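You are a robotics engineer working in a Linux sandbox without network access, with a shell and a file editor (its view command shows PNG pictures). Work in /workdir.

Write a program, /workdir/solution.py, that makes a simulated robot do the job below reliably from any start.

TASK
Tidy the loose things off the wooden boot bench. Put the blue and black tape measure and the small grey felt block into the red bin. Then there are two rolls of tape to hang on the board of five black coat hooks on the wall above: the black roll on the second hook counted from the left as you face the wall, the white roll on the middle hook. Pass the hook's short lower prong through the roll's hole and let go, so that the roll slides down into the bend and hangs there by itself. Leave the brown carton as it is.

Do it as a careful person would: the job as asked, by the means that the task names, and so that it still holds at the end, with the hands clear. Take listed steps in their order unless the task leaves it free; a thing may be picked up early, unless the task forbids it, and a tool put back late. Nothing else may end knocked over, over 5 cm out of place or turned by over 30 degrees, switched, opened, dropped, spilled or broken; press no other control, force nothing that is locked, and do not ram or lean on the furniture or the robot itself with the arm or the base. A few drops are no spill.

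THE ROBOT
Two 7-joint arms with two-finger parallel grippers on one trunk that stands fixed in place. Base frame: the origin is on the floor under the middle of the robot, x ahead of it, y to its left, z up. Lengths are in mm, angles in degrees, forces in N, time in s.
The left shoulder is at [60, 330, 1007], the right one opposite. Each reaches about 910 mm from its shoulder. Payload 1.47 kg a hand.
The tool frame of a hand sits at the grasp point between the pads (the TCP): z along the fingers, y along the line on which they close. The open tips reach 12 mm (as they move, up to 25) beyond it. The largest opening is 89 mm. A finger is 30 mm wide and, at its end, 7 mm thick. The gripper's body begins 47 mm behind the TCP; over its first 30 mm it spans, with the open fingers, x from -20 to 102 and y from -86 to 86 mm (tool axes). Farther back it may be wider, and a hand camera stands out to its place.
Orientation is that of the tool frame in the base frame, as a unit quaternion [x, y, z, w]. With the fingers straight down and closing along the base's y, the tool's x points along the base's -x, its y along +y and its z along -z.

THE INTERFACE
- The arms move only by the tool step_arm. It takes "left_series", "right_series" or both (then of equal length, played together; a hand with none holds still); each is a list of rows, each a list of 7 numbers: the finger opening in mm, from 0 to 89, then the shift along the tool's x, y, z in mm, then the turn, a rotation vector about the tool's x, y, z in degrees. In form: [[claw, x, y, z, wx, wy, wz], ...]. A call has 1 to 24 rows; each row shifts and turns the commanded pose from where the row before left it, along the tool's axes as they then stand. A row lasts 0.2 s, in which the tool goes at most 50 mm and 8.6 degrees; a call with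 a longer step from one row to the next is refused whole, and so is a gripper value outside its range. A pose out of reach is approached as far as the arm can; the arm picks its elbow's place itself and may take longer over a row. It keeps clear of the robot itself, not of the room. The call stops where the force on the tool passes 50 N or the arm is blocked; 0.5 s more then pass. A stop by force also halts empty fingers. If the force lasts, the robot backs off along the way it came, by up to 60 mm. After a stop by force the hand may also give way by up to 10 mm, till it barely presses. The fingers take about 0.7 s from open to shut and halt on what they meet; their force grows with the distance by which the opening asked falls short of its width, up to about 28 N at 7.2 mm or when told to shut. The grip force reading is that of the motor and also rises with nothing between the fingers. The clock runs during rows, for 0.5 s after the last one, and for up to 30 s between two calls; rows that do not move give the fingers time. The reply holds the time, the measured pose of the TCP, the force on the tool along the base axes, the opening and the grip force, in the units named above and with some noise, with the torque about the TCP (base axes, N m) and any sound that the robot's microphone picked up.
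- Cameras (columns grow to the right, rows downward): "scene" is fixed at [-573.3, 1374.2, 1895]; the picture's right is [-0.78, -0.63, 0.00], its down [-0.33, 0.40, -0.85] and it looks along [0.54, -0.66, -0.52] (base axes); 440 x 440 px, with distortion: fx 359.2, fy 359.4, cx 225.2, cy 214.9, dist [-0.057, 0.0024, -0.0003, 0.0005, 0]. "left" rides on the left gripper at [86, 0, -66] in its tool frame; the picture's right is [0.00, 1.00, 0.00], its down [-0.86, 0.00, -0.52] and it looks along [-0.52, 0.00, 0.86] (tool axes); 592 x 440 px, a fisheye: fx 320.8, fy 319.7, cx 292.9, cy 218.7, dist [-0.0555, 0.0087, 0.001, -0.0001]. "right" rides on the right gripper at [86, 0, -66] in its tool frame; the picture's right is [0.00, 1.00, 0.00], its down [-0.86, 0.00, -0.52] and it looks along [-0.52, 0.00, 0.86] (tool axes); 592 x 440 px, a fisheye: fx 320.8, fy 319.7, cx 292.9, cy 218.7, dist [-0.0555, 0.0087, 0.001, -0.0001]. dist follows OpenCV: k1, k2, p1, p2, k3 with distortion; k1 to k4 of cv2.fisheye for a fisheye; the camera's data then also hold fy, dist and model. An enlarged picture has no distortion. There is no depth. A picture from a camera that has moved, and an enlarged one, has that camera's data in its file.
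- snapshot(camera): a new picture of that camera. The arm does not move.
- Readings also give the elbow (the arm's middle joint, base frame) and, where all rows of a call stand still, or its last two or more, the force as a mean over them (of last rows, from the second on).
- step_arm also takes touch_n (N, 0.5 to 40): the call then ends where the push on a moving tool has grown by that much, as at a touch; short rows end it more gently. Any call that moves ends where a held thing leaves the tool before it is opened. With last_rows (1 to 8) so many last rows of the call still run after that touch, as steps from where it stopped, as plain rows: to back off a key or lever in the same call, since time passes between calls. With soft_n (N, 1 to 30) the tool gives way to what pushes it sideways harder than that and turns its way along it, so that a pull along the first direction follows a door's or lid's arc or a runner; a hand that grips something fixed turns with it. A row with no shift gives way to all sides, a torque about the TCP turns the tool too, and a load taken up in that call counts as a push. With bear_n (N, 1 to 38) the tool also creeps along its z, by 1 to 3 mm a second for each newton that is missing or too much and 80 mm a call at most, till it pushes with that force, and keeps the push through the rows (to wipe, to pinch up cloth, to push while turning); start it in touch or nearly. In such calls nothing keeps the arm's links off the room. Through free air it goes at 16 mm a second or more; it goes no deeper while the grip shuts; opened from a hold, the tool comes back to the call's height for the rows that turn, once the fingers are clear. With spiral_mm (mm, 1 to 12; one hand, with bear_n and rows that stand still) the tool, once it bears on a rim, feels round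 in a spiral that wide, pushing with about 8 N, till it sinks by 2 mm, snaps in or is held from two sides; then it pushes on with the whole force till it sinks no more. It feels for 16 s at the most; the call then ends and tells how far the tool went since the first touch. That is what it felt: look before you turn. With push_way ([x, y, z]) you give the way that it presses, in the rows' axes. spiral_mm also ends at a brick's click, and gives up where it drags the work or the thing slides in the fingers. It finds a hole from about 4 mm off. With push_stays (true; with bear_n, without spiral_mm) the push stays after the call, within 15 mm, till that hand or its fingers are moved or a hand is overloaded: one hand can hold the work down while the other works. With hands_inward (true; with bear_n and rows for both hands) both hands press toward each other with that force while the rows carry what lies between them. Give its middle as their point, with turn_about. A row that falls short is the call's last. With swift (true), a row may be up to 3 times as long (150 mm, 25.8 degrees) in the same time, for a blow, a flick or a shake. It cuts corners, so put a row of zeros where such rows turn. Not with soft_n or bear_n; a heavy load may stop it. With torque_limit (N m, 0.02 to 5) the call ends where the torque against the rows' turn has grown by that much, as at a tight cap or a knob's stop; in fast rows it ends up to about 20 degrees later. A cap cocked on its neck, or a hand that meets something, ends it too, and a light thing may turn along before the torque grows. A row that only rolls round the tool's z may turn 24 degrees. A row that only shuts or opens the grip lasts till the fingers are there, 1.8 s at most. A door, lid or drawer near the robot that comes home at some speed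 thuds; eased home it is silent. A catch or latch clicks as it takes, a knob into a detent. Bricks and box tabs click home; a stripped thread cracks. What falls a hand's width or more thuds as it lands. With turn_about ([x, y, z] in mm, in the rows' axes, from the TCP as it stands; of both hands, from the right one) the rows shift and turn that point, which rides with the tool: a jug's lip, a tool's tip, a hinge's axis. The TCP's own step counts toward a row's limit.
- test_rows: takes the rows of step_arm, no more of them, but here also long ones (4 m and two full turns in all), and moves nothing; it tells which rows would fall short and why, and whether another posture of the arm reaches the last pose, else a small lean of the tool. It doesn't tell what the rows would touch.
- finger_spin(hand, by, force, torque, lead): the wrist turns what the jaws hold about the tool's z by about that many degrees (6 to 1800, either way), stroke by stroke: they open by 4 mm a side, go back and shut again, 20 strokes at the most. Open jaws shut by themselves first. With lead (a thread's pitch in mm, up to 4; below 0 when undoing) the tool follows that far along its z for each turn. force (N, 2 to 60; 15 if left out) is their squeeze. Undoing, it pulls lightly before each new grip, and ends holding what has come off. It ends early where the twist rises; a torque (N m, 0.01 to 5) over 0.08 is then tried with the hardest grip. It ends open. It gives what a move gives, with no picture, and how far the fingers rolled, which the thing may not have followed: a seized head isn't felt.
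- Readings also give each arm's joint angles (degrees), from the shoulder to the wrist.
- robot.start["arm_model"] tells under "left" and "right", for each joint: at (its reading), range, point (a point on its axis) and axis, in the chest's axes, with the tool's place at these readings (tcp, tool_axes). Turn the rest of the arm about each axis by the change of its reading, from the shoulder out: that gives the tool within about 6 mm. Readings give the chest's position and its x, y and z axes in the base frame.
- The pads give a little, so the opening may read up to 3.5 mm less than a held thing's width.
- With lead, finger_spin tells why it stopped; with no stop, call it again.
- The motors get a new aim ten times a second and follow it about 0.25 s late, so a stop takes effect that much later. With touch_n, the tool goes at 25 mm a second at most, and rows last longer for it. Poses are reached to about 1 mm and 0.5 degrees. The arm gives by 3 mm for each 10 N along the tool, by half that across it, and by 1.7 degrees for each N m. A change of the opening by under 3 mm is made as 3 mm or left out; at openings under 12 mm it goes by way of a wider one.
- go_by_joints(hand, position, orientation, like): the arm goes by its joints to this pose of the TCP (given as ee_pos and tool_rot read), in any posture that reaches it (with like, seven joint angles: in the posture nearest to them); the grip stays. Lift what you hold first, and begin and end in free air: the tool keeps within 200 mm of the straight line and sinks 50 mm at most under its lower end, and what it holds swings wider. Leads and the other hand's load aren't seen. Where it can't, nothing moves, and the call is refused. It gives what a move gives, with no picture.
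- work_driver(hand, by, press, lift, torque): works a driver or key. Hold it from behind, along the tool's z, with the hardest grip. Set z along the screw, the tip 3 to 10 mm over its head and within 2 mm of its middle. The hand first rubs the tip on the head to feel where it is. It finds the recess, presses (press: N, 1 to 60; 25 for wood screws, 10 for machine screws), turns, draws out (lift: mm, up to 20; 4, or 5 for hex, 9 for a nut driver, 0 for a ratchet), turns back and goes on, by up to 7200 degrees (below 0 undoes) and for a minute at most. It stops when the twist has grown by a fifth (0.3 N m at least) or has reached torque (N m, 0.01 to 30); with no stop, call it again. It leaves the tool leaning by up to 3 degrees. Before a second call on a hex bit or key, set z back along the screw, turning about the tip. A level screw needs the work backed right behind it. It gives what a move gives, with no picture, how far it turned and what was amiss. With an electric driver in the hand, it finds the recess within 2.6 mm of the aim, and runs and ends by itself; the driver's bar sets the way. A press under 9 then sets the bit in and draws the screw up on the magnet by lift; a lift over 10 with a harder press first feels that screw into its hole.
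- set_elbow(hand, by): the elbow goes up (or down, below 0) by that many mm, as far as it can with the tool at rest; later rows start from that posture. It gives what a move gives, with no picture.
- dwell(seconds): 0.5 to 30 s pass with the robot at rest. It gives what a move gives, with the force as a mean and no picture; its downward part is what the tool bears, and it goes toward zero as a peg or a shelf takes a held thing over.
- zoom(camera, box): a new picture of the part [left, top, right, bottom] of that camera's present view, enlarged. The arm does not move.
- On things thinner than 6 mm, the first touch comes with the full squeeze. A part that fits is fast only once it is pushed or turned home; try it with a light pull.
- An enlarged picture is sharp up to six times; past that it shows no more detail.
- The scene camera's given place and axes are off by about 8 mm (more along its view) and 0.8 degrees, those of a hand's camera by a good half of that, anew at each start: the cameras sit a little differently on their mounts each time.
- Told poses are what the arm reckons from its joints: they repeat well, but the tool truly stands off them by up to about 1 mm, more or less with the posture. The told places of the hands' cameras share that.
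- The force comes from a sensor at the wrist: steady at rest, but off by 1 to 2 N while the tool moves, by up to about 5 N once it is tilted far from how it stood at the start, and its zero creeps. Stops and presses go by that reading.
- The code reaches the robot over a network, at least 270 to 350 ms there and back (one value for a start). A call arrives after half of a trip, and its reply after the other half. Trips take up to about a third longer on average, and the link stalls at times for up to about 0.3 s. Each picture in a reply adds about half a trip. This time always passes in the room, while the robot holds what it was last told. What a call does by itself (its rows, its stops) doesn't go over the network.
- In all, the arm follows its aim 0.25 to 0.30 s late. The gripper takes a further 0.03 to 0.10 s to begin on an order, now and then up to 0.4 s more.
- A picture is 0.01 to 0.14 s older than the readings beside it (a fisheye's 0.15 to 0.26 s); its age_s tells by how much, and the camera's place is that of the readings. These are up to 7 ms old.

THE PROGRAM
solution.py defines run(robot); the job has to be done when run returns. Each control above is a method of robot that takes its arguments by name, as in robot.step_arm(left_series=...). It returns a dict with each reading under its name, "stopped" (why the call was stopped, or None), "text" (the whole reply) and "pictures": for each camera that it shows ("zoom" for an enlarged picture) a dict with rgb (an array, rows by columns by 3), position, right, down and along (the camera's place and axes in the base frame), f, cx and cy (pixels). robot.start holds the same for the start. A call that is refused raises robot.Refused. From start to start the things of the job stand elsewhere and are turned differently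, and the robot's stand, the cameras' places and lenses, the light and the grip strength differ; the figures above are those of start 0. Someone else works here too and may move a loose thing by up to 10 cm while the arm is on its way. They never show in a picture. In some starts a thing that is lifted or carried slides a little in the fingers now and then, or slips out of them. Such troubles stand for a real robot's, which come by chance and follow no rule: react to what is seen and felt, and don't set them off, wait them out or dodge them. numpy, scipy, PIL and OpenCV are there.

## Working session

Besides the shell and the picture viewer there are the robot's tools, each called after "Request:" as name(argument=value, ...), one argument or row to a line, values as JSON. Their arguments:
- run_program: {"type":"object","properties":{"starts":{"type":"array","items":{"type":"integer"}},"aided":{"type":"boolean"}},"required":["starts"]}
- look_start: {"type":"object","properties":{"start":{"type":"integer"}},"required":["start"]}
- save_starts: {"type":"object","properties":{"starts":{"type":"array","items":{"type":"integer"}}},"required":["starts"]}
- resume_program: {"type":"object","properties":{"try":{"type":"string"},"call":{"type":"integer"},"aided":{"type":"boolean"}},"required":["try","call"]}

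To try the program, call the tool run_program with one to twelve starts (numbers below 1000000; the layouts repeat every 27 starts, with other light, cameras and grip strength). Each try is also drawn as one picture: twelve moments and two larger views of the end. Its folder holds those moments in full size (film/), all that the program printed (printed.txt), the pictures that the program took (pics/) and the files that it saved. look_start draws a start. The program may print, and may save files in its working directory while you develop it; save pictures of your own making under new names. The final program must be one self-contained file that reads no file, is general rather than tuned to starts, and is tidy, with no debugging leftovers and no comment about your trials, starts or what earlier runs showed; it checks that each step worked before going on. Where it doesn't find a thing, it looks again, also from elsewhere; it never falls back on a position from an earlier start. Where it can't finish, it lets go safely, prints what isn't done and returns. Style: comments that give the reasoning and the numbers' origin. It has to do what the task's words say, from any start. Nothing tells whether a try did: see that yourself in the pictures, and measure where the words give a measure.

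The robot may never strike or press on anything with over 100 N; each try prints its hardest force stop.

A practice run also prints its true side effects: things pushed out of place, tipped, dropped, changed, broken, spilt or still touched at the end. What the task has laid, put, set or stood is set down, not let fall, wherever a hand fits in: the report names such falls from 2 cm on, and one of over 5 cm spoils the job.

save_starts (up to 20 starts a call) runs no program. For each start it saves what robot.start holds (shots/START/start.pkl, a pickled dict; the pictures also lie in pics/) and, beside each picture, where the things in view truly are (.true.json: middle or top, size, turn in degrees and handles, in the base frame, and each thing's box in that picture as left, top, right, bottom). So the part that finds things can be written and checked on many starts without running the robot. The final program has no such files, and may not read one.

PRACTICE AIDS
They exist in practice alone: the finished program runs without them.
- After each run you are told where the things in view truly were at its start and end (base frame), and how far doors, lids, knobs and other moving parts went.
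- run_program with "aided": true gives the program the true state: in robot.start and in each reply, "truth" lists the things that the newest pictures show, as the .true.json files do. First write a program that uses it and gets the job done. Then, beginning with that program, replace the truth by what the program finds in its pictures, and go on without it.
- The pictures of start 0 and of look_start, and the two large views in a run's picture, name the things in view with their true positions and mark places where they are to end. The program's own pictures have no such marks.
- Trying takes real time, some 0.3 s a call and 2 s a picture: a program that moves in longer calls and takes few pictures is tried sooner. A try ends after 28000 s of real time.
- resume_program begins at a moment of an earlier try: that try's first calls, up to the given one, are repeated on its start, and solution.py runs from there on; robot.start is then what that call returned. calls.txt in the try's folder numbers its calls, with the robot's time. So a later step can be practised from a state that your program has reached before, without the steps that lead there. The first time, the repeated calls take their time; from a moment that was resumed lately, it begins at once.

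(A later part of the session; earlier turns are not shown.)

```bash
cd /workdir && sed -n 430,860p solution.py
```

```text
    best = 4 + (fall * (1 - 0.3 * np.abs(offsets) / reach))[:, 4:-4].argmax(1)  # of two edges, take the nearer
    before, peak, after = (fall[np.arange(len(best)), best + k] for k in (-1, 0, 1))
    offset = offsets[best] + 0.5 * np.clip(0.5 * (after - before) / np.maximum(2 * peak - before - after, 1e-6), -1, 1)
    return pixels + offset[:, None] * normal, normal, np.maximum(peak, 0) * 6  # a clean step of 1 gives about 1


def align(view, image, outline_from, start, spread, reaches, noise=0.7):
    """Move a model from the pose `start` till its outline lies on the edges of an image.

    outline_from(eye) gives the outline in the model's frame. `spread` tells how far off each of the three shifts
    and three turns may be, and `noise` how far off an edge may be, in pixels. The edges are sought anew for each
    of `reaches`. Returns the pose and the share of the outline that lies on an edge in the end.
    """
    spread, state = np.asarray(spread, float), np.zeros(6)
    nudges = np.vstack([np.zeros(6), 1e-3 * np.eye(6)])
    for reach in reaches:
        pose = start @ twist(state * spread)
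        outline = outline_from(carry(inverse(pose), view.eye))
        edges, normal, strength = find_edges(view, image, carry(pose, outline), reach)
        for _ in range(3):
            misses = dot(view.project(carry(start @ twist((state + nudges) * spread), outline[:, 0])) - edges, normal)
            miss, slope = misses[0], (misses[1:] - misses[0]) / 1e-3
            weight = ramp(strength, 0.1, 0.5) / (1 + (miss / (0.3 * reach)) ** 2) / noise ** 2  # forgives outliers
            state -= np.linalg.solve((slope * weight) @ slope.T + np.eye(6), (slope * weight) @ miss + state)
    return start @ twist(state * spread), np.mean((strength > 0.25) & (np.abs(miss) < 1.2))


def calibrate(picture, tool, opening, cast):
    """The small error of a hand camera's mount, as a pose in its own axes, from where it sees the open fingers."""
    view, pad = View(picture, np.eye(4), cast), opening / 2
    # The edges of a wide open finger against the background: the pad's end and far side, the tip's end and back.
    edges = np.vstack([stroke((11, pad, 10.58), (-11, pad, 10.58), (0, -1, 1), 10),
                       stroke((-14.23, pad, 6.6), (-14.23, pad, -24.4), (-1, -1, 0), 14),
                       stroke((15.77, pad + 3, 9.69), (15.77, pad + 5.5, 9.69), (1, 0, 1), 5),
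                       stroke((15.77, pad + 6.9, 7.7), (15.77, pad + 6.9, -0.3), (0, 1, 0), 7)])
    outline = carry(view.from_base @ tool, np.vstack([edges, edges * (1, -1, 1)]))
    image = view.green / 80
    # The mount can be off by more than a fingertip is thick, so a coarse search over shifts comes first.
    steps = np.arange(-12, 12.1, 1.5)
    starts = view.pose @ shift(*grid(steps, steps, 1.5 * steps))
    pixels, _, inside = np.moveaxis(view.project(carry(view.pose, outline)), 1, 0)
    moved, toward = view.project(carry(starts, outline[:, 0])), 4 * unit(inside - pixels)
    start = starts[(sample(image, moved + toward) - sample(image, moved - toward)).sum(1).argmax()]
    seen, support = align(view, image, lambda eye: outline, start, (4, 4, 6, 0.3, 0.3, 0.3), (7, 4, 3), noise=0.45)
    return inverse(seen) @ view.pose if support > 0.6 else np.eye(4)


# ---------------------------------------------------------------------------------------------- the bench

def find_wall(views):
    """The wall's frame: it runs along the far side of the strip that holds the most wood."""
    points = np.c_[(*grid(np.arange(-400, 1300, 10.0), np.arange(-1300, 1300, 10.0), [BENCH_TOP]),)]
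    wood = points[np.max([sample(view.wood * ~view.hidden, view.project(points)) for view in views], 0) > 0.5]
    if len(wood) < 1000:  # a fifth of the bench
        return None
    strip = np.r_[-np.ones(4), np.ones(round(BENCH_DEPTH / 10)), -np.ones(4)]
    fits = []
    for yaw in np.arange(-90, 90.1, 1.0):
        votes = np.correlate(np.histogram(wood @ turn(Z, yaw)[:, 0], np.arange(-200, 1600, 10))[0], strip)
        fits.append((votes.max(), yaw, -200 + 10 * (votes.argmax() + 4) + BENCH_DEPTH + BENCH_GAP))
    _, yaw, distance = max(fits)
    rough = spin(Z, yaw) @ shift(distance, 0, BENCH_TOP)
    return max((refit_wall(view, rough, 2.0) for view in views), key=lambda fit: fit[1])[0]


def refit_wall(view, wall, yaw_spread):
    """The wall's frame, fitted to the two long edges of the bench near the camera, and the fit's support."""
    near = carry(inverse(wall), view.eye)
    span, far = 1.2 * near[2], -BENCH_GAP
    outline = np.vstack([stroke((far, -span, 0), (far, span, 0), -X, 80),
                         stroke((far - BENCH_DEPTH, -span, 0), (far - BENCH_DEPTH, span, 0), X, 20)])
    start = wall @ shift(y=near[1])
    reach = 15 * view.pixels_per_mm(origin(start))
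    fit, support = align(view, view.wood, lambda eye: outline, start, (10, 0, 0, 0, 0, yaw_spread),
                         (max(reach, 5), 5, 3), noise=2.0)
    return (fit @ shift(y=-near[1]) if support > 0.2 else wall), support


def thing_outline(shape, eye):
    outline = silhouette(shape.hull, eye)
    if shape is BIN:  # one of its ends is 24 mm lower
        outline[(outline[:, 0, 1] < -99) & (outline[:, 0, 2] > 59) & (np.abs(outline[:, 0, 0]) < 72)] -= 24 * Z
    return np.vstack([outline, hoop(ROLL_CORE, ROLL_WIDTH, 1)]) if shape is ROLL else outline


def match(view, paint, shape, pose):
    """How well a shape in a pose explains the paint, up to 1, and the share of the shape that is in view."""
    rim = carry(pose, thing_outline(shape, carry(inverse(pose), view.eye))[:72, 0])
    inside = view.region(rim, convex=False)
    around = view.region(rim, int(8 * view.pixels_per_mm(origin(pose))) + 1, convex=False) & ~inside
    area = cv2.contourArea(view.project(rim).astype(np.float32))
    in_view = min((inside & ~view.hidden).sum() / max(area, 1), 1)
    if shape is ROLL:  # the sides of a roll take on the colour of the bench, so only its top is judged
        hole = view.region(carry(pose, circle(ROLL_CORE, ROLL_WIDTH)))
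        inside, around = view.region(carry(pose, circle(ROLL_OUT, ROLL_WIDTH))) & ~hole, around | hole
    inside, around = inside & ~view.hidden, around & ~view.hidden
    if inside.sum() < 20 or around.sum() < 20:
        return 0.0, 0.0
    return paint[inside].mean() - paint[around].mean(), in_view


def bench_region(view, room):
    """Note how far along the wall a view shows the bench, and return the mask of its top."""
    xs = np.linspace(-BENCH_GAP - BENCH_DEPTH + 4, -BENCH_GAP - 3, 36)
    pixels = view.project(carry(room.wall, np.c_[(*grid(xs, STRIPS, [0]),)])).reshape(len(xs), len(STRIPS), 2)
    lit_wood = view.wood * (view.warmth > 0.53) * (view.level > 0.72)  # this leaves out the carton
    shown, wood = (sample(image * ~view.hidden, pixels).mean(0) for image in (1.0, lit_wood))
    room.benched |= wood > 0.05 + 0.25 * shown
    if not room.benched.any():
        raise Setback("the bench's top was not found")
    low, high = room.bench_ends()
    corners = [(xs[0], low, 0), (xs[0], high, 0), (xs[-1], high, 0), (xs[-1], low, 0), (xs[0], low, 0)]
    return view.region(carry(room.wall, np.vstack([np.linspace(a, b, 60) for a, b in itertools.pairwise(corners)])),
                       convex=False)


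def likely_places(view, votes, wall, shape):
    """Up to four places on the bench where the votes for a colour gather in a patch of a shape's size."""
    cell, (length, width, height) = 4.0, shape.size
    xs, ys = np.arange(-BENCH_DEPTH - 20, -10, cell), np.arange(-1300, 1300, cell)
    level = height if shape is ROLL else (height + shape.hull[:, 2].mean()) / 2
    plan = sample(votes, view.project(carry(wall, np.c_[(*grid(xs, ys, [level]),)]))).reshape(len(xs), len(ys))
    radius = cell * norm(np.moveaxis(np.indices((67, 67)) - 33, 0, -1))
    if shape is ROLL:
        pattern = 1.0 * ((radius > ROLL_CORE) & (radius < ROLL_OUT)) - 0.3 * (radius < ROLL_IN - 4)
    else:
        pattern = 1.0 * (radius < (length + width) / 4)
    response = cv2.filter2D(plan, -1, pattern / pattern.clip(0).sum(), borderType=cv2.BORDER_CONSTANT)
    for _ in range(4):
        i, j = np.unravel_index(response.argmax(), response.shape)
        if response[i, j] < 0.1:
            return
        yield wall @ shift(xs[i], ys[j])
        response[np.hypot((xs - xs[i])[:, None], ys - ys[j]) < 0.4 * (length + width)] = 0


def locate(view, wall, on_bench, thing, tray):
    """The shape and pose of a thing that rests on the bench or in the bin, and how sure that is; or None."""
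    paint = view.paint(thing.colour).astype(np.float32)
    # The wall and the floor are white, grey or black too, so these colours count only in front of the bench.
    votes = np.where(on_bench | (thing.colour in ("red", "brown")), 1.3 * paint - 0.3, 0.3 * (paint - 1)) * ~view.hidden
    guesses = [] if thing.pose is None else [(thing.shape, thing.pose, 0.03)]
    if guesses and thing is tray:  # from afar, its two ends can't be told apart
        guesses.append((BIN, thing.pose @ spin(Z, 180), 0.02))
    for shape in thing.shapes:
        yaws = range(0, shape.period, 30)
        doubt = 0.0 if shape is thing.shapes[0] else -0.1  # a thing is taken as fallen only if that fits clearly
        guesses += [(shape, place @ spin(Z, yaw), doubt)
                    for place in likely_places(view, votes, wall, shape) for yaw in yaws]
    best, found, blue = 0.5, None, view.paint("blue") * ~view.hidden
    for shape, pose, bonus in guesses:
        in_tray = thing is not tray and tray.pose is not None and tray.covers(origin(pose))
        if in_tray and unit(view.eye - origin(pose))[2] < 0.8:  # over 37 degrees off plumb, the bin's walls hide it
            continue
        pose = shift(z=BENCH_TOP + BIN_FLOOR * in_tray - origin(pose)[2]) @ pose
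        reach = np.clip(0.25 * shape.size[0] * view.pixels_per_mm(origin(pose)), 4, 40)
        pose, _ = align(view, paint, lambda eye: thing_outline(shape, eye), pose,
                        (20, 20, 0, 0, 0, 0 if shape is ROLL else 20), (reach, 0.6 * reach + 1, 0.3 * reach + 2, 3))
        score, in_view = match(view, paint, shape, pose)
        score += bonus + 0.1 * (in_view - 1)
        if score <= best or in_view < (0.25 if bonus > 0 else 0.5):
            continue
        # In a shadow, grey and black look alike; the blue tells the tape measure from the block.
        has_blue = blue[view.region(carry(pose, shape.hull))].sum() > 1
        if has_blue == {"blue and black": True, "grey": False}.get(thing.colour, has_blue):
            best, found = score, (shape, pose, in_view * min(score, 1))
    return found


# ---------------------------------------------------------------------------------------------- the hooks

def slab_outline(slab, eye, spacing):
    """The outline of a flat box on the wall: its front edges, or its back edges where a side face shows."""
    (low, high), edges = slab, []
    for axis, (side, inward) in itertools.product((1, 2), ((low, 1), (high, -1))):
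        start, end = slab.copy()
        start[axis] = end[axis] = side[axis]
        start[0] = end[0] = high[0] if (side[axis] - eye[axis]) * inward > 0 else low[0]
        edges.append(stroke(start, end, inward * np.eye(3)[axis], int(norm(end - start) / spacing)))
    return np.vstack(edges)


def hook_outline(eye):
    """The outline of one hook: that of its plate and its rods, as far as they don't cover one another."""
    rods = np.vstack([stroke((a[0], 0, a[1]), (b[0], 0, b[1]), 0, int(norm(np.subtract(a, b)) / 2.5))
                      for prong in PRONGS for a, b in itertools.pairwise(prong)])
    middle, further = rods[:, 0], rods[:, 1]
    aside = ROD * unit(np.cross(further - middle, middle - eye))
    outline = np.vstack([slab_outline(PLATE, eye, 3),
                         *(np.stack([middle + side, further + side, middle], 1) for side in (aside, -aside))])
    rays = unit(outline[:, 0] + 2.5 * unit(outline[:, 0] - outline[:, 2]) - eye)  # these pass just outside
    past_rods = norm(np.cross(rays[:, None], middle - eye)).min(1) > ROD + 1
    hits = eye + rays * (PLATE[0, 0] - eye[0]) / rays[:, :1]
    return outline[past_rods & ((hits < PLATE[0] - 1) | (hits > PLATE[1] + 1))[:, 1:].any(1)]


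def refit_rack(view, rack, doubt):
    """The rack's frame, fitted to the hooks from a guess that is off by `doubt` mm at most.

    Also returns, for each hook, the share of its outline that is found in the picture.
    """
    def outlines(eye):
        return [hook_outline(eye - place) + place for place in HOOK_PITCH * np.arange(2, -3, -1)[:, None] * Y]

    darkness = -np.log(view.red + 20)  # in red light the brown board stands out best from both wall and hooks
    reach = max(doubt * view.pixels_per_mm(origin(rack)), 4)
    rack, _ = align(view, darkness, lambda eye: np.vstack(outlines(eye)), rack, (doubt, doubt, doubt, 0, 0, 0.7),
                    (reach, 0.7 * reach + 1, 0.4 * reach + 1, 3, 2))
    shares = []
    for outline in outlines(carry(inverse(rack), view.eye)):
        edges, _, strength = find_edges(view, darkness, carry(rack, outline), 3)
        shares.append(np.mean((strength > 0.2) & (norm(edges - view.project(carry(rack, outline[:, 0]))) < 1.3)))
    return rack, np.array(shares)


def find_rack(view, wall):
    """The frame of the rack, or None, and how many of its hooks the view shows."""
    cell, (low, high) = 2.0, BOARD
    ys, zs = carry(inverse(wall), view.eye)[1] + np.arange(-900, 900, cell), np.arange(500, 1600, cell)
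    pixels = view.project(carry(wall, np.c_[(*grid([low[0] - high[0]], ys, zs),)])).reshape(len(ys), len(zs), 2)
    shade = view.red / np.median(view.red[~view.hidden])  # the board has under 0.6 of the wall's red, a hook 0.2
    y, z = (np.abs(offset) * cell for offset in np.indices((401, 81)) - np.array([200, 40])[:, None, None])
    middle = (low[2] + high[2]) / 2
    on_board = (y < high[1]) & (z < high[2] - middle)
    on_hook = (np.abs((y + 70) % HOOK_PITCH - 70) < PLATE[1, 1]) & (y < high[1]) & (z < 25)
    clues = ((2 * ramp(shade, 0.75, 0.55) - 1, (on_board - 0.6 * ~on_board) / on_board.sum()),
             (ramp(shade, 0.3, 0.15), on_hook / on_hook.sum() - on_board / on_board.sum()))
    response = sum(cv2.filter2D(sample(image * ~view.hidden, pixels), -1, pattern, borderType=cv2.BORDER_CONSTANT)
                   for image, pattern in clues)
    i, j = np.unravel_index(response.argmax(), response.shape)
    if response[i, j] < 0.8:
        return None, 0
    rack, shares = refit_rack(view, wall @ shift(-high[0], ys[i], zs[j] - middle), 10)
    return rack, (shares > 0.35).sum()


def refit_roll(view, guesses):
    """The pose of a roll that faces the camera, starting from the best of some guesses, and the fit's support.

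    The card core is the only warm-coloured part of a roll, so the same test serves for black and for white.
    """
    core = view.red - view.blue  # unlike a ratio, a difference has its edge in the same place on either
    core /= max(np.median(core[view.warmth > 0.4]) if (view.warmth > 0.4).any() else 0, 10)
    pose = guesses[len(guesses) // 2]
    eye = carry(inverse(pose), view.eye)
    rim = circle(ROLL_IN, ROLL_WIDTH, 36)
    far_side = dot(rim[:, :2], rim[:, :2] - eye[:2]) > 300  # where the inside of the core faces the camera
    lining = np.vstack([rim[far_side] - depth * Z for depth in (3, 12, 24, 36)])
    face = np.vstack([circle(radius, ROLL_WIDTH, 36) for radius in (42, 47)] + [circle(ROLL_IN, -8, 36)[far_side]])
    votes = (ramp(core, 0.2, 0.7) - 0.5) * ~view.hidden
    scores = [sample(votes, view.project(carry(guesses, points))).mean(-1) for points in (lining, face)]
    pose = guesses[(scores[0] - scores[1]).argmax()]

    def outline(eye):
        back = hoop(ROLL_IN - 0.3, 0, 1)  # the hole is a polygon inside its nominal circle
        crossing = back[:, 0] + (eye - back[:, 0]) * ROLL_WIDTH / eye[2]  # where the line of sight leaves the hole
        return np.vstack([hoop(ROLL_CORE, ROLL_WIDTH, -1), back[norm(crossing[:, :2]) < ROLL_IN - 3]])

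    reach = 3 * view.pixels_per_mm(origin(pose))
    return align(view, core, outline, pose, (4, 4, 4, 4, 6, 0), (reach + 3, 0.6 * reach + 2, 4, 3))


# Depths on the way onto a hook. Its tip is met at -20; from 5 on the roll can't slide off it; at 12 it meets the root.
SIGHTING, READY, NEAR, SECURE, HOME = -90.0, -55.0, -31.0, 5.0, 11.5
SIGHTING_LIFT = -70.0  # this much lower, the camera sees the whole hook over the roll's rim
RELEASE = 50.0         # the opening in which the roll can swing down without touching a finger


def threading_pose(hook, depth, lift=0.0, aside=0.0):
    """The roll's pose on its way onto a hook.

    Its wall (18 mm) has to pass between the tip of the lower prong and the upper prong, with about 2.5 mm of play.
    The gap runs 32 degrees downhill. `depth` counts along that, from where the middle of the wall is in the gap.
    """
    return hook @ shift(6.5, 0, 10.4) @ spin(Y, -58) @ shift(lift - 47, aside, -depth - ROLL_WIDTH / 2)


def hanging_pose(hook):
    """Where a roll comes to rest: on the tip and the root of the lower prong, tilted by 13 degrees."""
    return hook @ shift(5.7, 0, -38) @ spin(Y, -77) @ shift(z=-ROLL_WIDTH / 2)


# ---------------------------------------------------------------------------------------------- an arm's joints
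# A posture is an array of the seven joint angles.

def apply(matrix, vector):
    return (matrix @ vector[..., None])[..., 0]


def angle_about(axis, a, b):
    return np.degrees(np.arctan2(dot(axis, np.cross(a, b)), dot(a, b) - dot(axis, a) * dot(axis, b)))


def triad(a, b):
    """Axes of which the first lies along `a` and the second toward `b`."""
    normal = unit(np.cross(a, b))
    return np.stack(np.broadcast_arrays(unit(a), np.cross(normal, unit(a)), normal), -1)


def meet(a, cos_a, b, cos_b):
    """The two unit vectors that make given angles with the unit vectors `a` and `b`; NaN where there are none."""
    cos = dot(a, b)
    inside = ((cos_a - cos_b * cos)[..., None] * a + (cos_b - cos_a * cos)[..., None] * b) / (1 - cos ** 2)[..., None]
    across = np.sqrt(1 - dot(inside, inside))[..., None] * unit(np.cross(a, b))
    return np.stack([inside + across, inside - across])


class Chain:
    """The arm model of the robot's description, in the base frame."""

    def __init__(self, start, side):
        model, chest = start["arm_model"][side], frame(np.transpose(start["chest axes"]), start["chest position"])
        self.at, (self.low, self.high) = np.array(model["at"]), np.transpose(model["range"])
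        self.points = carry(chest, np.array(model["point"]))
        self.axes = unit(apply(chest[:3, :3], np.array(model["axis"])))
        self.tool = chest @ frame(np.transpose(model["tool_axes"]), model["tcp"])
        self.shoulder = self.points[1]
        # Balls that cover the arm, measured on pictures of it: the link that each rides on, its middle, its radius.
        a, (shoulder, elbow, wrist, flange) = self.axes * np.sign(self.axes[0, 2]), self.points[[1, 3, 4, 6]]
        self.riders, self.middles, self.radii = map(np.array, zip(
            (0, shoulder, 52), (1, shoulder + 80 * a[1], 50), (1, shoulder + 70 * a[1] + 100 * a[2], 50),
            (1, shoulder + 130 * a[2], 52), (2, shoulder + 210 * a[2], 48), (2, elbow + 15 * a[3], 50),
            (3, elbow - 75 * a[3], 48), (3, wrist - 260 * a[4] - 62 * a[3], 46), (3, wrist - 250 * a[4], 46),
            (3, wrist - 180 * a[4], 45), (4, wrist - 125 * a[4], 44), (4, wrist - 65 * a[4] - 55 * a[5], 30),
            (4, wrist - 40 * a[5], 42), (5, wrist + 20 * a[5], 45), (5, flange - 100 * a[6], 48),
            (5, flange - 35 * a[6], 42)))

    def links(self, postures):
        """How each of the seven links has moved from where the model has it."""
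        turns = [turn(self.axes[k], postures[..., k] - self.at[k]) for k in range(7)]
        moves = [frame(axes, point - axes @ point) for axes, point in zip(turns, self.points)]
        return np.stack(list(itertools.accumulate(moves, np.matmul)), -3)

    def pose(self, postures):
        return self.links(postures)[..., 6, :, :] @ self.tool

    def elbow_height(self, postures):
        return carry(self.links(postures)[..., 2, :, :], self.points[3])[..., 2]

    def balls(self, postures, hand):
        """The middles and the radii of the arm's balls, followed by those given for the hand."""
        links = self.links(postures)[..., [*self.riders, *[6] * len(hand)], :, :]
        middles = np.vstack([self.middles, carry(self.tool, hand[:, :3])])
        return apply(links[..., :3, :3], middles) + origin(links), np.r_[self.radii, hand[:, 3]]

    def slack(self, postures):
        """How far the joints are from their ends, at the least."""
        return np.minimum(postures - self.low, self.high - postures).min(-1)

    def reaches(self, poses):
        """A quick test for stacks of poses: the wrist's centre lies 247 mm behind the TCP and 76 mm aside, and gets
        649 mm from the shoulder at the most. 10 mm of that are kept in hand."""
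        shoulder = carry(inverse(poses), self.shoulder)
        return np.hypot(norm(shoulder[..., :2]) - 76, shoulder[..., 2] + 247) < 639

    @np.errstate(invalid="ignore", divide="ignore")
    def solve(self, pose):
        """All postures that reach a pose, for angles of the last joint that are 5 degrees apart.

        With that angle given, the wrist's centre is known. Its distance sets the elbow, the right angle between
        the fifth and the sixth axis sets the elbow's swing, and the rest are the angles of two rotations.
        """
        axes, points = self.axes, self.points
        d7 = np.arange(self.low[6], self.high[6], 5.0) - self.at[6]
        sixth = pose @ inverse(self.tool) @ shift(*points[6]) @ spin(axes[6], -d7) @ shift(*-points[6])
        wrist, turned6 = carry(sixth, points[4]) - self.shoulder, sixth[:, :3, :3]
        upper, fore = (v - axes[3] * (v @ axes[3]) for v in (self.shoulder - points[3], points[4] - points[3]))
        bend = np.arccos((upper @ upper + fore @ fore - dot(wrist, wrist)) / (2 * norm(upper) * norm(fore)))
        given = angle_about(axes[3], upper, fore)
        d4 = np.sign(given) * np.degrees(bend) - given
        elbow = turn(axes[3], d4)
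        bent_wrist, bent_axis = points[3] + elbow @ (points[4] - points[3]) - self.shoulder, elbow @ axes[4]
        forearm = meet(unit(wrist), dot(unit(bent_wrist), bent_axis), turned6 @ axes[5], 0)
        turned3 = triad(wrist, forearm) @ np.swapaxes(triad(bent_wrist, bent_axis), -1, -2)
        rest = np.swapaxes(turned3 @ elbow, -1, -2) @ turned6
        d5 = angle_about(axes[4], axes[5], rest @ axes[5])
        d6 = angle_about(axes[5], axes[4], turn(axes[4], -d5) @ rest @ axes[4])
        upper_arm = turned3 @ axes[2]
        raised = meet(axes[0], upper_arm @ axes[0], axes[1], np.zeros(d5.shape))
        d1, d2 = angle_about(axes[0], raised, upper_arm), angle_about(axes[1], axes[2], raised)
        d3 = angle_about(axes[2], axes[1], turn(axes[1], -d2) @ turn(axes[0], -d1) @ turned3 @ axes[1])
        postures = np.stack(np.broadcast_arrays(d1, d2, d3, d4, d5, d6, d7), -1).reshape(-1, 7) + self.at
        middle = (self.low + self.high) / 2
        postures = (postures - middle + 180) % 360 - 180 + middle
        return postures[self.slack(postures) > 0]

    def track(self, postures, poses):
        """The postures along poses that lie close together. In straight moves the robot's joints turn as little
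        as they can, with a radian of the tool counting as much as 300 mm."""
        trail = [postures]
        for pose in poses:
            for _ in range(2):
                links = self.links(postures)
                tool, axes = links[..., 6, :, :] @ self.tool, apply(links[..., :3, :3], self.axes)
                levers = origin(tool)[..., None, :] - apply(links[..., :3, :3], self.points) - origin(links)
                rates = np.concatenate([np.cross(axes, levers) / 300, axes], -1)
                error = np.concatenate([(origin(pose) - origin(tool)) / 300,
                                        np.cross(tool[..., :3, :3], pose[..., :3, :3], axis=-2).sum(-1) / 2], -1)
                damped = np.swapaxes(rates, -1, -2) @ rates + 1e-4 * np.eye(6)
                postures = postures + np.degrees(rates @ np.linalg.solve(damped, error[..., None]))[..., 0]
            trail.append(postures)
        return np.stack(trail, -2)

    def steer(self, postures, aims):
        """The postures on the way toward others: straight to their poses, and then up or down with the elbow.

        The robot sets the elbow's height to about 5 mm, so that helps only while it changes by 0.5 mm a degree.
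        """
        postures, aims = np.broadcast_arrays(postures, aims)
        poses = self.pose(aims)
        trail = self.track(postures, glide([self.pose(postures), poses], 30, 6))
        for _ in range(12):
            last = trail[:, -1]
            further = self.track(last + limited(aims - last, 8), [poses])[:, -1]
            useful = np.abs(self.elbow_height(further) - self.elbow_height(last)) > 0.5 * norm(further - last) + 0.5
            if not useful.any():
                break
            trail = np.concatenate([trail, np.where(useful[:, None], further, last)[:, None]], 1)
        return trail


# ---------------------------------------------------------------------------------------------- choosing ways

# The trunk as boxes (lowest and highest corner): pedestal, plate, post, head, and the columns under the shoulders.
TRUNK = np.array([[(-120, -120, 0), (120, 120, 675)], [(-135, -465, 675), (165, 465, 742)],
                  [(-133, -33, 742), (-67, 33, 1500)], [(-165, -90, 1470), (30, 90, 1605)],
                  [(8, 278, 742), (112, 382, 1007)], [(8, -382, 742), (112, -278, 1007)]], float)
UPPER_ARM, ELBOW, FOREARM, WRIST, HAND = 1, 4, 6, 12, 16  # the first of an arm's balls that belongs to each part
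PER_DEGREE = 0.15  # the cost of turning the joints; a cost of 10 is as bad as a grasp that is 10 mm off centre
RANDOM = np.random.default_rng(0)
```

```bash
cd /workdir && sed -n 860,1270p solution.py
```

```text
def calm(trail):
    """A margin for each step of a trail: the joints leap near a posture in which the arm locks."""
    return 6 * (20 - np.abs(np.diff(trail, axis=-2)).max(-1))


@dataclass
class Target:
    """The postures from which a piece of work can be done, with their costs."""
    work: list  # its poses; the postures are those at the first, which is a roomy one
    postures: np.ndarray
    costs: np.ndarray

    def cost_from(self, postures):
        return (PER_DEGREE * norm(postures[..., None, :] - self.postures) + self.costs).min(-1)


class Space:
    """Where an arm can be with a load, between the room, the trunk and the other arm.

    The robot keeps clear of itself but not of the room, and long straight moves run its joints into their ends.
    So the posture for each piece of work is chosen here, and the way there is planned with a model of the joints.
    """

    def __init__(self, room, chain, load, other_balls):
        self.room, self.chain, self.other_balls = room, chain, other_balls
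        self.hand = HAND_BALLS
        if load:
            size = np.array(load[0].shape.size)
            radius = norm(size[1:] if load[0].shape is ROLL else size) / 2
            self.hand = np.vstack([HAND_BALLS, (*carry(load[1], size / 2 * Z), radius)])

    def margin(self, postures):
        """How far postures are from all that limits them, in mm or the like; above 0 is enough for slow moves.

        The hand's distance from the room isn't part of it, since the hand has to come close to its work.
        """
        middles, radii = self.chain.balls(postures, self.hand)

        def gap(part, balls, sizes):
            distances = norm(middles[..., part, None, :] - balls[..., None, :, :])
            return (distances - radii[part, None] - sizes).min((-1, -2))

        outer = middles[..., ELBOW:, None, :]
        to_trunk = from_box(np.maximum(TRUNK[:, 0] - outer, outer - TRUNK[:, 1])).min(-1) - radii[ELBOW:]
        to_room = self.room.distance(middles[..., UPPER_ARM:HAND, :]) - radii[UPPER_ARM:HAND]
        return np.min([to_room.min(-1) - 15,
                       to_trunk.min(-1) - 10,
                       gap(slice(ELBOW, None), *self.other_balls) - 20,
                       gap(slice(WRIST, None), middles[..., :FOREARM, :], radii[:FOREARM]) - 10,
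                       gap(slice(HAND, None), middles[..., FOREARM:WRIST, :], radii[FOREARM:WRIST]) - 10,
                       3 * (self.chain.slack(postures) - 3),
                       2 * (postures[..., 3] - 38)], 0)  # the elbow is straight at 22 degrees

    def hand_room(self, poses):
        return (self.room.distance(carry(poses, self.hand[:, :3])) - self.hand[:, 3]).min(-1)

    def is_clear(self, start, goal):
        """Whether the hand has 20 mm of room on a straight move, or else about as much as at its ends."""
        rooms = self.hand_room(np.array([start, *glide([start, goal], 20, 6)]))
        return rooms.min() > min(20, rooms[0], rooms[-1]) - 3

    def is_at_hand(self, arm, work):
        """Whether an arm can go on to some work by a short, straight move."""
        return (is_near(arm.pose, work[0], 110, 25) and self.is_clear(arm.pose, work[0])
                and self.trace(arm.angles, [arm.pose, *work])[1] > 0)

    def roomy(self, pose):
        """The nearest pose, higher up or further from the wall, in which the hand has room for a quick move."""
        back, up = grid(np.arange(0, 241, 20), np.arange(0, 151, 30))
        poses = shift(*(np.outer(Z, up) - np.outer(self.room.wall[:3, 0], back))) @ pose
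        return poses[np.argmin(np.hypot(back, up) + 100 * np.maximum(40 - self.hand_room(poses), 0))]

    def trace(self, postures, path):
        """Where straight moves along a path take the postures at its start, and the least margin on the way."""
        trail = self.chain.track(postures, glide(path, 30, 6))
        return trail[..., -1, :], np.minimum(self.margin(trail[..., 1:, :]), calm(trail)).min(-1)

    def target(self, work, onward=None):
        """The target for straight moves along the poses `work`, of which the first is in free air; or None.

        A posture is the cheaper, the more margin it has and the more directly it leads on to the target `onward`.
        """
        postures = self.chain.solve(work[-1])
        margins = self.margin(postures)
        postures, margins = postures[margins > 5], margins[margins > 5]
        if not len(postures):
            return None
        work = [self.roomy(work[0]), *work]
        postures, on_the_way = self.trace(postures, work[::-1])
        margins = np.min([margins, on_the_way, self.margin(postures) - 10], 0)
        postures, costs = postures[margins > 5], 0.8 * np.maximum(50 - margins[margins > 5], 0)
        if not len(postures):
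            return None
        if onward:
            costs += onward.cost_from(postures) + 15 * (self.trace(postures, [work[0], onward.work[0]])[1] < 15)
        return Target(work, postures, costs)

    def route(self, start, target):
        """Postures that lead to one of the target's, and the test that the steps between them have passed; or None."""
        top = origin(np.array([self.chain.pose(start), target.work[0]]))[:, 2].max() + 100

        def plain(postures):
            return np.minimum(self.margin(postures), self.hand_room(self.chain.pose(postures)))

        def sheltered(postures):
            place = carry(self.chain.pose(postures), self.hand[-1, :3])
            (x, y, _), (low, high) = np.moveaxis(carry(inverse(self.room.wall), place), -1, 0), self.room.bench_ends()
            return np.min([plain(postures), x + BENCH_DEPTH, y - low, high - y, top - place[..., 2]], 0)

        # Each search has the margin that it needs, by how much its goal may be dearer than the best, and its rounds.
        searches = [(plain, 35, 6, 12), (plain, 15, 25, 20), (plain, 15, np.inf, 50)]
        if len(self.hand) > len(HAND_BALLS):  # a load may slip, so it goes straight or else stays low over the bench
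            searches[:2] = (plain, 15, 30, 0), (sheltered, 30, 15, 12), (sheltered, 15, np.inf, 30)
        costs = PER_DEGREE * norm(target.postures - start) + target.costs
        postures, extra = target.postures[costs.argsort()], np.sort(costs) - costs.min()
        for margin, needed, dearer, rounds in searches:
            def is_free(trails, relief=0, margin=margin, needed=needed):
                """For each step of some trails. One that starts with too little margin need only gain some."""
                margins = margin(trails)
                least = np.minimum(needed - relief, margins[:, :1] - 3 + norm(trails - trails[:, :1]) / 2)
                return (margins > least)[:, 1:] & (calm(trails) > needed - relief)

            goals = postures[(extra < dearer) & (margin(postures) > needed)]
            for path in paths(self.chain, start, goals, is_free, rounds) if len(goals) else ():
                stops, end = stops_along(self.chain, start, path, is_free)
                if stops and self.trace(end, target.work)[1] > 3:
                    return stops, is_free
        return None


def stops_along(chain, start, path, is_free):
    """The few postures of a path to steer for, each the furthest in reach from the last, and where they lead."""
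    stops, path = [], path[np.r_[norm(np.diff(path, axis=0)) > 1, True]]
    while len(path):
        trails = chain.steer(start, path)
        certain = angle_between(chain.pose(start), chain.pose(path)) < 170  # half a turn could go either way round
        reached = np.flatnonzero(is_free(trails).all(1) & (norm(trails[:, -1] - path) < 8) & certain)
        if not len(reached):
            return [], start
        stops.append(path[reached[-1]])
        start, path = trails[reached[-1], -1], path[reached[-1] + 1:]
    return stops, start


def paths(chain, start, goals, is_free, rounds):
    """Trails from a posture to one of the goals: first those on which the tool goes straight, then roundabout ones.

    For these a tree grows from either end, in turn, toward random postures and toward the other's new tips.
    """
    for trails in (chain.steer(start, goals), chain.steer(goals, start)[:, ::-1]):
        yield from trails[is_free(trails).all(1) & (norm(trails[:, 0] - start) + norm(trails[:, -1] - goals) < 5)][:3]
    trees, tips = [[[start]], [[goal] for goal in goals]], goals  # each node is kept as the branch that leads to it
    for side in itertools.islice(itertools.cycle((0, 1)), rounds):
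        nodes = np.array([branch[-1] for branch in trees[side]])
        aims = np.vstack([tips, RANDOM.uniform(chain.low, chain.high, (30, 7))])
        parents = cdist(aims, nodes).argmin(1)
        trails = chain.steer(nodes[parents], nodes[parents] + limited(aims - nodes[parents], 60))
        lengths = is_free(trails).cumprod(1).sum(1)
        ends = trails[np.arange(len(aims)), lengths]
        branches = [trees[side][parent] + [*trail[1:n + 1]] for parent, trail, n in zip(parents, trails, lengths)]
        for k in np.flatnonzero(norm(ends - aims)[:len(tips)] < 5):
            path = np.array(branches[k] + trees[1 - side][k - len(tips)][::-1])
            yield path[::-1] if side else path
        grown = np.flatnonzero(norm(ends - nodes[parents]) > 10)[-40:]
        tips = ends[grown]
        trees[side] += [branches[k] for k in grown]


# ---------------------------------------------------------------------------------------------- moving an arm

class Arm:
    def __init__(self, robot, side):
        self.robot, self.side, self.chain = robot, side, Chain(robot.start, side)
        self.load = None  # what the hand holds: the thing, and its pose in the tool frame
        self.read(robot.start)
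        self.home, self.home_angles, self.opening = self.pose, self.angles, WIDE_OPEN
        picture = robot.start["pictures"][side]
        # Most of the first picture is grey wall and floor, which tells the camera's colour cast.
        colours = picture["rgb"][60:-60, 100:-100].reshape(-1, 3) + 1.0
        self.cast = np.median(colours / colours[:, 1:2], 0)
        self.mount = calibrate(picture, self.pose, self.width, self.cast)

    def read(self, reply):
        self.pose = frame(Rotation.from_quat(reply[f"{self.side}_tool_rot"]).as_matrix(), reply[f"{self.side}_ee_pos"])
        self.width, self.angles = reply[f"{self.side}_gripper_width"], np.array(reply[f"{self.side}_joint angles"])
        self.force = np.array(reply[f"{self.side}_contact_force"])

    def view(self, picture=None):
        """A picture of the hand's camera in which the hand itself is marked as hidden."""
        view = View(picture or self.robot.snapshot(camera=self.side)["pictures"][self.side], self.mount, self.cast)
        for part in (PALM, *finger_parts(self.width)):
            view.hidden |= view.region(carry(self.pose, part), 3)
        return view

    def is_out(self):
        return not is_near(self.pose, self.home, 20, 10)

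    def was_stopped(self, reply):
        """Take in the reply to a move. Raises if what was held is gone."""
        self.read(reply)
        if self.load and reply["stopped"]:
            self.rest()  # empty fingers need a moment to shut
        if self.load and self.width < 8:
            thing, self.load = self.load[0], None
            thing.last_place = origin(self.pose)
            raise Setback(f"the {thing.name} slipped out of the fingers")
        return bool(reply["stopped"])

    def play(self, poses, **options):
        """Go to one pose in each row. Returns whether the arm was stopped."""
        for part in np.array_split(np.array(poses), (len(poses) + 23) // 24):
            rows = [[self.opening, *step_between(a, b).tolist()] for a, b in itertools.pairwise([self.pose, *part])]
            if self.was_stopped(self.robot.step_arm(**{f"{self.side}_series": rows}, **options)):
                return True
            if not is_near(self.pose, part[-1], 12, 4):
                raise Setback(f"the {self.side} arm fell short")
        return False

    def follow(self, path, mm=30.0):
        """Move through free air, straight from pose to pose, by so much in each row."""
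        if self.play(glide([self.pose, *path], mm, 7.5)):
            raise Setback(f"the {self.side} arm was stopped on its way")

    def settle(self, goal):
        """Go to a nearby pose, and take out what is left of the error."""
        for _ in range(2):
            if not is_near(self.pose, goal, 0.6, 0.4):
                self.follow([goal], 20)

    def feel(self, goal, force):
        """Move slowly till the goal or a touch. Returns whether it touched."""
        return self.play(glide([self.pose, goal], 5, 2), touch_n=force)

    def drive(self, stops, is_free):
        """Steer for one posture after another, as long as the way is free. Returns whether it was so to the end.

        go_by_joints isn't used for this, since it may choose quite another posture and sweep through the room.
        """
        def outcome(stop):
            trails = self.chain.steer(self.angles, stop[None])
            return trails[0, -1] if is_free(trails, relief=10).all() else None

        for stop in stops:
            if outcome(stop) is None:
                return False
            if not is_near(self.pose, self.chain.pose(stop), 3, 1):
                self.follow([self.chain.pose(stop)], 30 if self.load else 45)
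            if (end := outcome(stop)) is None:
                return False
            rise = self.chain.elbow_height(end) - self.chain.elbow_height(self.angles)
            if abs(rise) > 4:  # the robot stops about 3 mm short
                self.was_stopped(self.robot.set_elbow(hand=self.side, by=float(rise + 3 * np.sign(rise))))
        return True

    def grip(self, opening):
        if opening != self.opening:
            self.opening = float(opening)
            self.play([self.pose])

    def rest(self):
        """Wait a moment. Returns the mean force on the tool, which is exact only at rest."""
        self.read(self.robot.dwell(seconds=0.5))
        return self.force


# ---------------------------------------------------------------------------------------------- choosing grasps

HOVER = 115.0   # from this much higher a load passes over the bin (60 mm), even if it has slid down to the tips
MARGIN = 3.5    # the least room that is left between the hand and anything else
CONFIRMED = 35, 17  # a look holds good for grasps that lie within so many mm and degrees of where it was taken


@dataclass
class Grasp:
    pose: np.ndarray
    held: np.ndarray  # the thing's pose in the tool frame
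    opening: float    # on the way in
    width: float      # what the fingers should read when shut
    cost: float


def above(pose):
    return shift(z=HOVER) @ pose


def loosened(width):
    """The opening that lets go of a thing."""
    return min(width + 10, WIDE_OPEN)


def usable_grasps(room, thing, base, hands, costs, opening, width, cant=0):
    """Those poses of the hand, given in the frame `base`, in which it has room; little room costs extra.

    `cant` tilts the hand toward one finger. The thing may tilt along as the pads close, or else it rocks back onto
    its underside when it is let go.
    """
    poses = base @ hands @ spin(X, cant)
    room_left = room.clearance(carry(poses, hand_points(opening, width)), ignore=thing, bench=3)
    return [Grasp(pose, inverse(hand), opening, width, cost + 3 * max(15 - left, 0))
            for pose, hand, cost, left in zip(poses, hands, costs, room_left) if left >= MARGIN]


def block_grasps(room, thing):
    """Grasps across the width or, if need be, the length. The hand may lean about the line of closing.

    The fingers' links bulge out 80 mm over the tips. As a last resort, a cant of 10 degrees gains them 14 mm of room.
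    """
    length, width, height = thing.shape.size
    grasps = []
    for across, along, yaws, price in ((width, length, (0, 180), 0), (length, width, (90, 270), 25)):
        slides = along * np.array((0, -0.15, 0.15, -0.3, 0.3))  # off centre, but with the pads still on the thing
        yaw, lean, slide, cant = grid(yaws, (-20, -10, 0, 10, 20, 30, 38, 45, 52), slides, (0, -10, 10))
        # The point 14 mm up the pads goes over the middle, as low as half the height or as the pads' corners allow.
        lowest = (4 + 14 * np.cos(np.radians(lean)) + 16 * np.abs(np.sin(np.radians(lean)))
                  + (across / 2 + 18) * np.abs(np.sin(np.radians(cant))))
        hands = (spin(Z, yaw) @ shift(slide, 0, np.maximum(height / 2, lowest)) @ spin(Y, -lean) @ DOWN
                 @ shift(z=14 - tip_reach(across)))
        costs = price + 0.6 * np.abs(lean) + slide ** 2 / 10 + 12 * np.abs(cant)
        for play, surcharge in ((22, 0), (12, 15)):
            grasps += usable_grasps(room, thing, thing.pose, hands, costs + surcharge,
                                    min(across + play, WIDE_OPEN), across, cant)
    return grasps


def roll_grasps(room, thing):
    """Grasps on the roll's wall, left or right of the hole, with the camera over the part that will hang on the prong.

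    Leaning by 30 degrees, the hand is level at the hook, and its camera looks straight along the roll's axis.
    The flat pad bridges the inside of the curve, so the 18 mm wall reads as 25 mm with its middle at 43 mm.
    """
    yaw, lean, side = grid(np.arange(-90, 91, 15), (30, 38, 45), (1, -1))
    base = frame(room.wall[:3, :3], origin(thing.pose)) @ spin(Z, yaw)
    hands = shift(0, 43 * side, 28.5) @ spin(Y, -lean) @ DOWN @ shift(z=-5)
    return usable_grasps(room, thing, base, hands, 0.3 * np.abs(yaw) + 3 * (lean - 30), 50.0, 25.0)


def bin_spots(tray, thing, waiting):
    """Poses for a thing on the bin's floor, with costs. If another is waiting, it goes to the far end."""
    x, y, yaw = grid(np.arange(-45, 46, 15), np.arange(-72, 73, 12), np.arange(0, 360, 15))
    poses = tray.pose @ shift(x, y, BIN_FLOOR) @ spin(Z, yaw)
    if waiting is None or waiting.pose is None:
        return poses, 0.1 * np.hypot(x, y)
    return poses, 0.1 * np.abs(x) - 0.8 * np.abs(y) - 0.1 * norm(origin(poses) - origin(waiting.pose))


def bench_spots(room, tray, thing, source, near):
    """Poses on the bench with plenty of room around them, about and between two points; cheaper near the second."""
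    ends, (low, high) = carry(inverse(room.wall), np.array([source, near]))[:, 1], room.bench_ends()
    ys = np.arange(max(ends.min() - 240, low + 90), min(ends.max() + 240, high - 90), 30)
    x, y, yaw = grid(np.arange(-280, -100, 35), ys, np.arange(0, 360, 30))
    poses, needed = room.wall @ shift(x, y) @ spin(Z, yaw), norm(np.array(thing.shape.size[:2])) / 2 + 20
    free = room.distance(origin(poses), ignore=thing, bench=-1) > needed
    if tray.pose is not None:
        free &= ~tray.covers(origin(poses))
    return poses[free], 0.3 * norm(origin(poses[free]) - near)


def set_down_work(room, arm, load, width, start, spots):
    """Ways down to one of the spots with a load, such that there is room to open the fingers, the best first.

    Each comes as its cost, the pose above and the pose below.
    """
    (thing, held), (places, costs) = load, spots
    poses = places @ inverse(held)
    costs = costs + 0.25 * angle_between(poses, start)
    order = np.argsort(costs)
    order = order[(arm.chain.reaches(poses) & arm.chain.reaches(above(poses)))[order]]
    hand = hand_points(loosened(width))
    for batch in np.array_split(order, len(order) // 200 + 1):
        # The thing itself gets 5 mm more room than the hand, since it may sit a little differently in the fingers.
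        batch = batch[room.clearance(carry(places[batch], thing.shape.points()), ignore=thing, bench=-1) > MARGIN + 5]
        left = room.clearance(carry(poses[batch], hand), ignore=thing, bench=1)
        totals = costs[batch] + 3 * np.maximum(15 - left, 0)
        for k in np.argsort(totals):
            if left[k] >= MARGIN:
                yield totals[k], [above(poses[batch[k]]), poses[batch[k]]]


# ---------------------------------------------------------------------------------------------- the job

class Job:
    def __init__(self, robot):
        self.robot = robot
        self.arms = [Arm(robot, side) for side in ("left", "right")]
        self.bin = Thing("red bin", "red", [BIN])
        self.black, self.white = Thing("black roll", "black", [ROLL]), Thing("white roll", "white", [ROLL])
        self.measure = Thing("tape measure", "blue and black", tape_measure_shapes())
        self.block = Thing("felt block", "grey", block_shapes())
        # They are sought in this order, so that a roll or the carton's label isn't taken for something smaller.
        self.room = Room(things=[self.bin, Thing("carton", "brown", [CARTON]), self.black, self.white,
                                 self.measure, self.block])
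        self.hook_numbers, self.hung = {self.black: 2, self.white: 3}, []
        self.tried = []  # the grasps that were used in the present step

    # ------------------------------------------------------------------ looking at the bench

    def update(self, view, held=None):
        """Take in what a view shows of the bench. Returns the things that it shows."""
        room = self.room
        # The wall's direction is known best from afar, its distance from close by.
        room.wall = refit_wall(view, room.wall, 0.1)[0]
        on_bench, seen = bench_region(view, room), []
        for thing in room.things:
            if thing is held or thing in self.hung:
                continue
            found = locate(view, room.wall, on_bench, thing, self.bin)
            if found and thing.is_seen(*found, view.eye):
                seen.append(thing)
            if thing.pose is not None and thing is not self.bin and (found or thing.shape is not CARTON):
```

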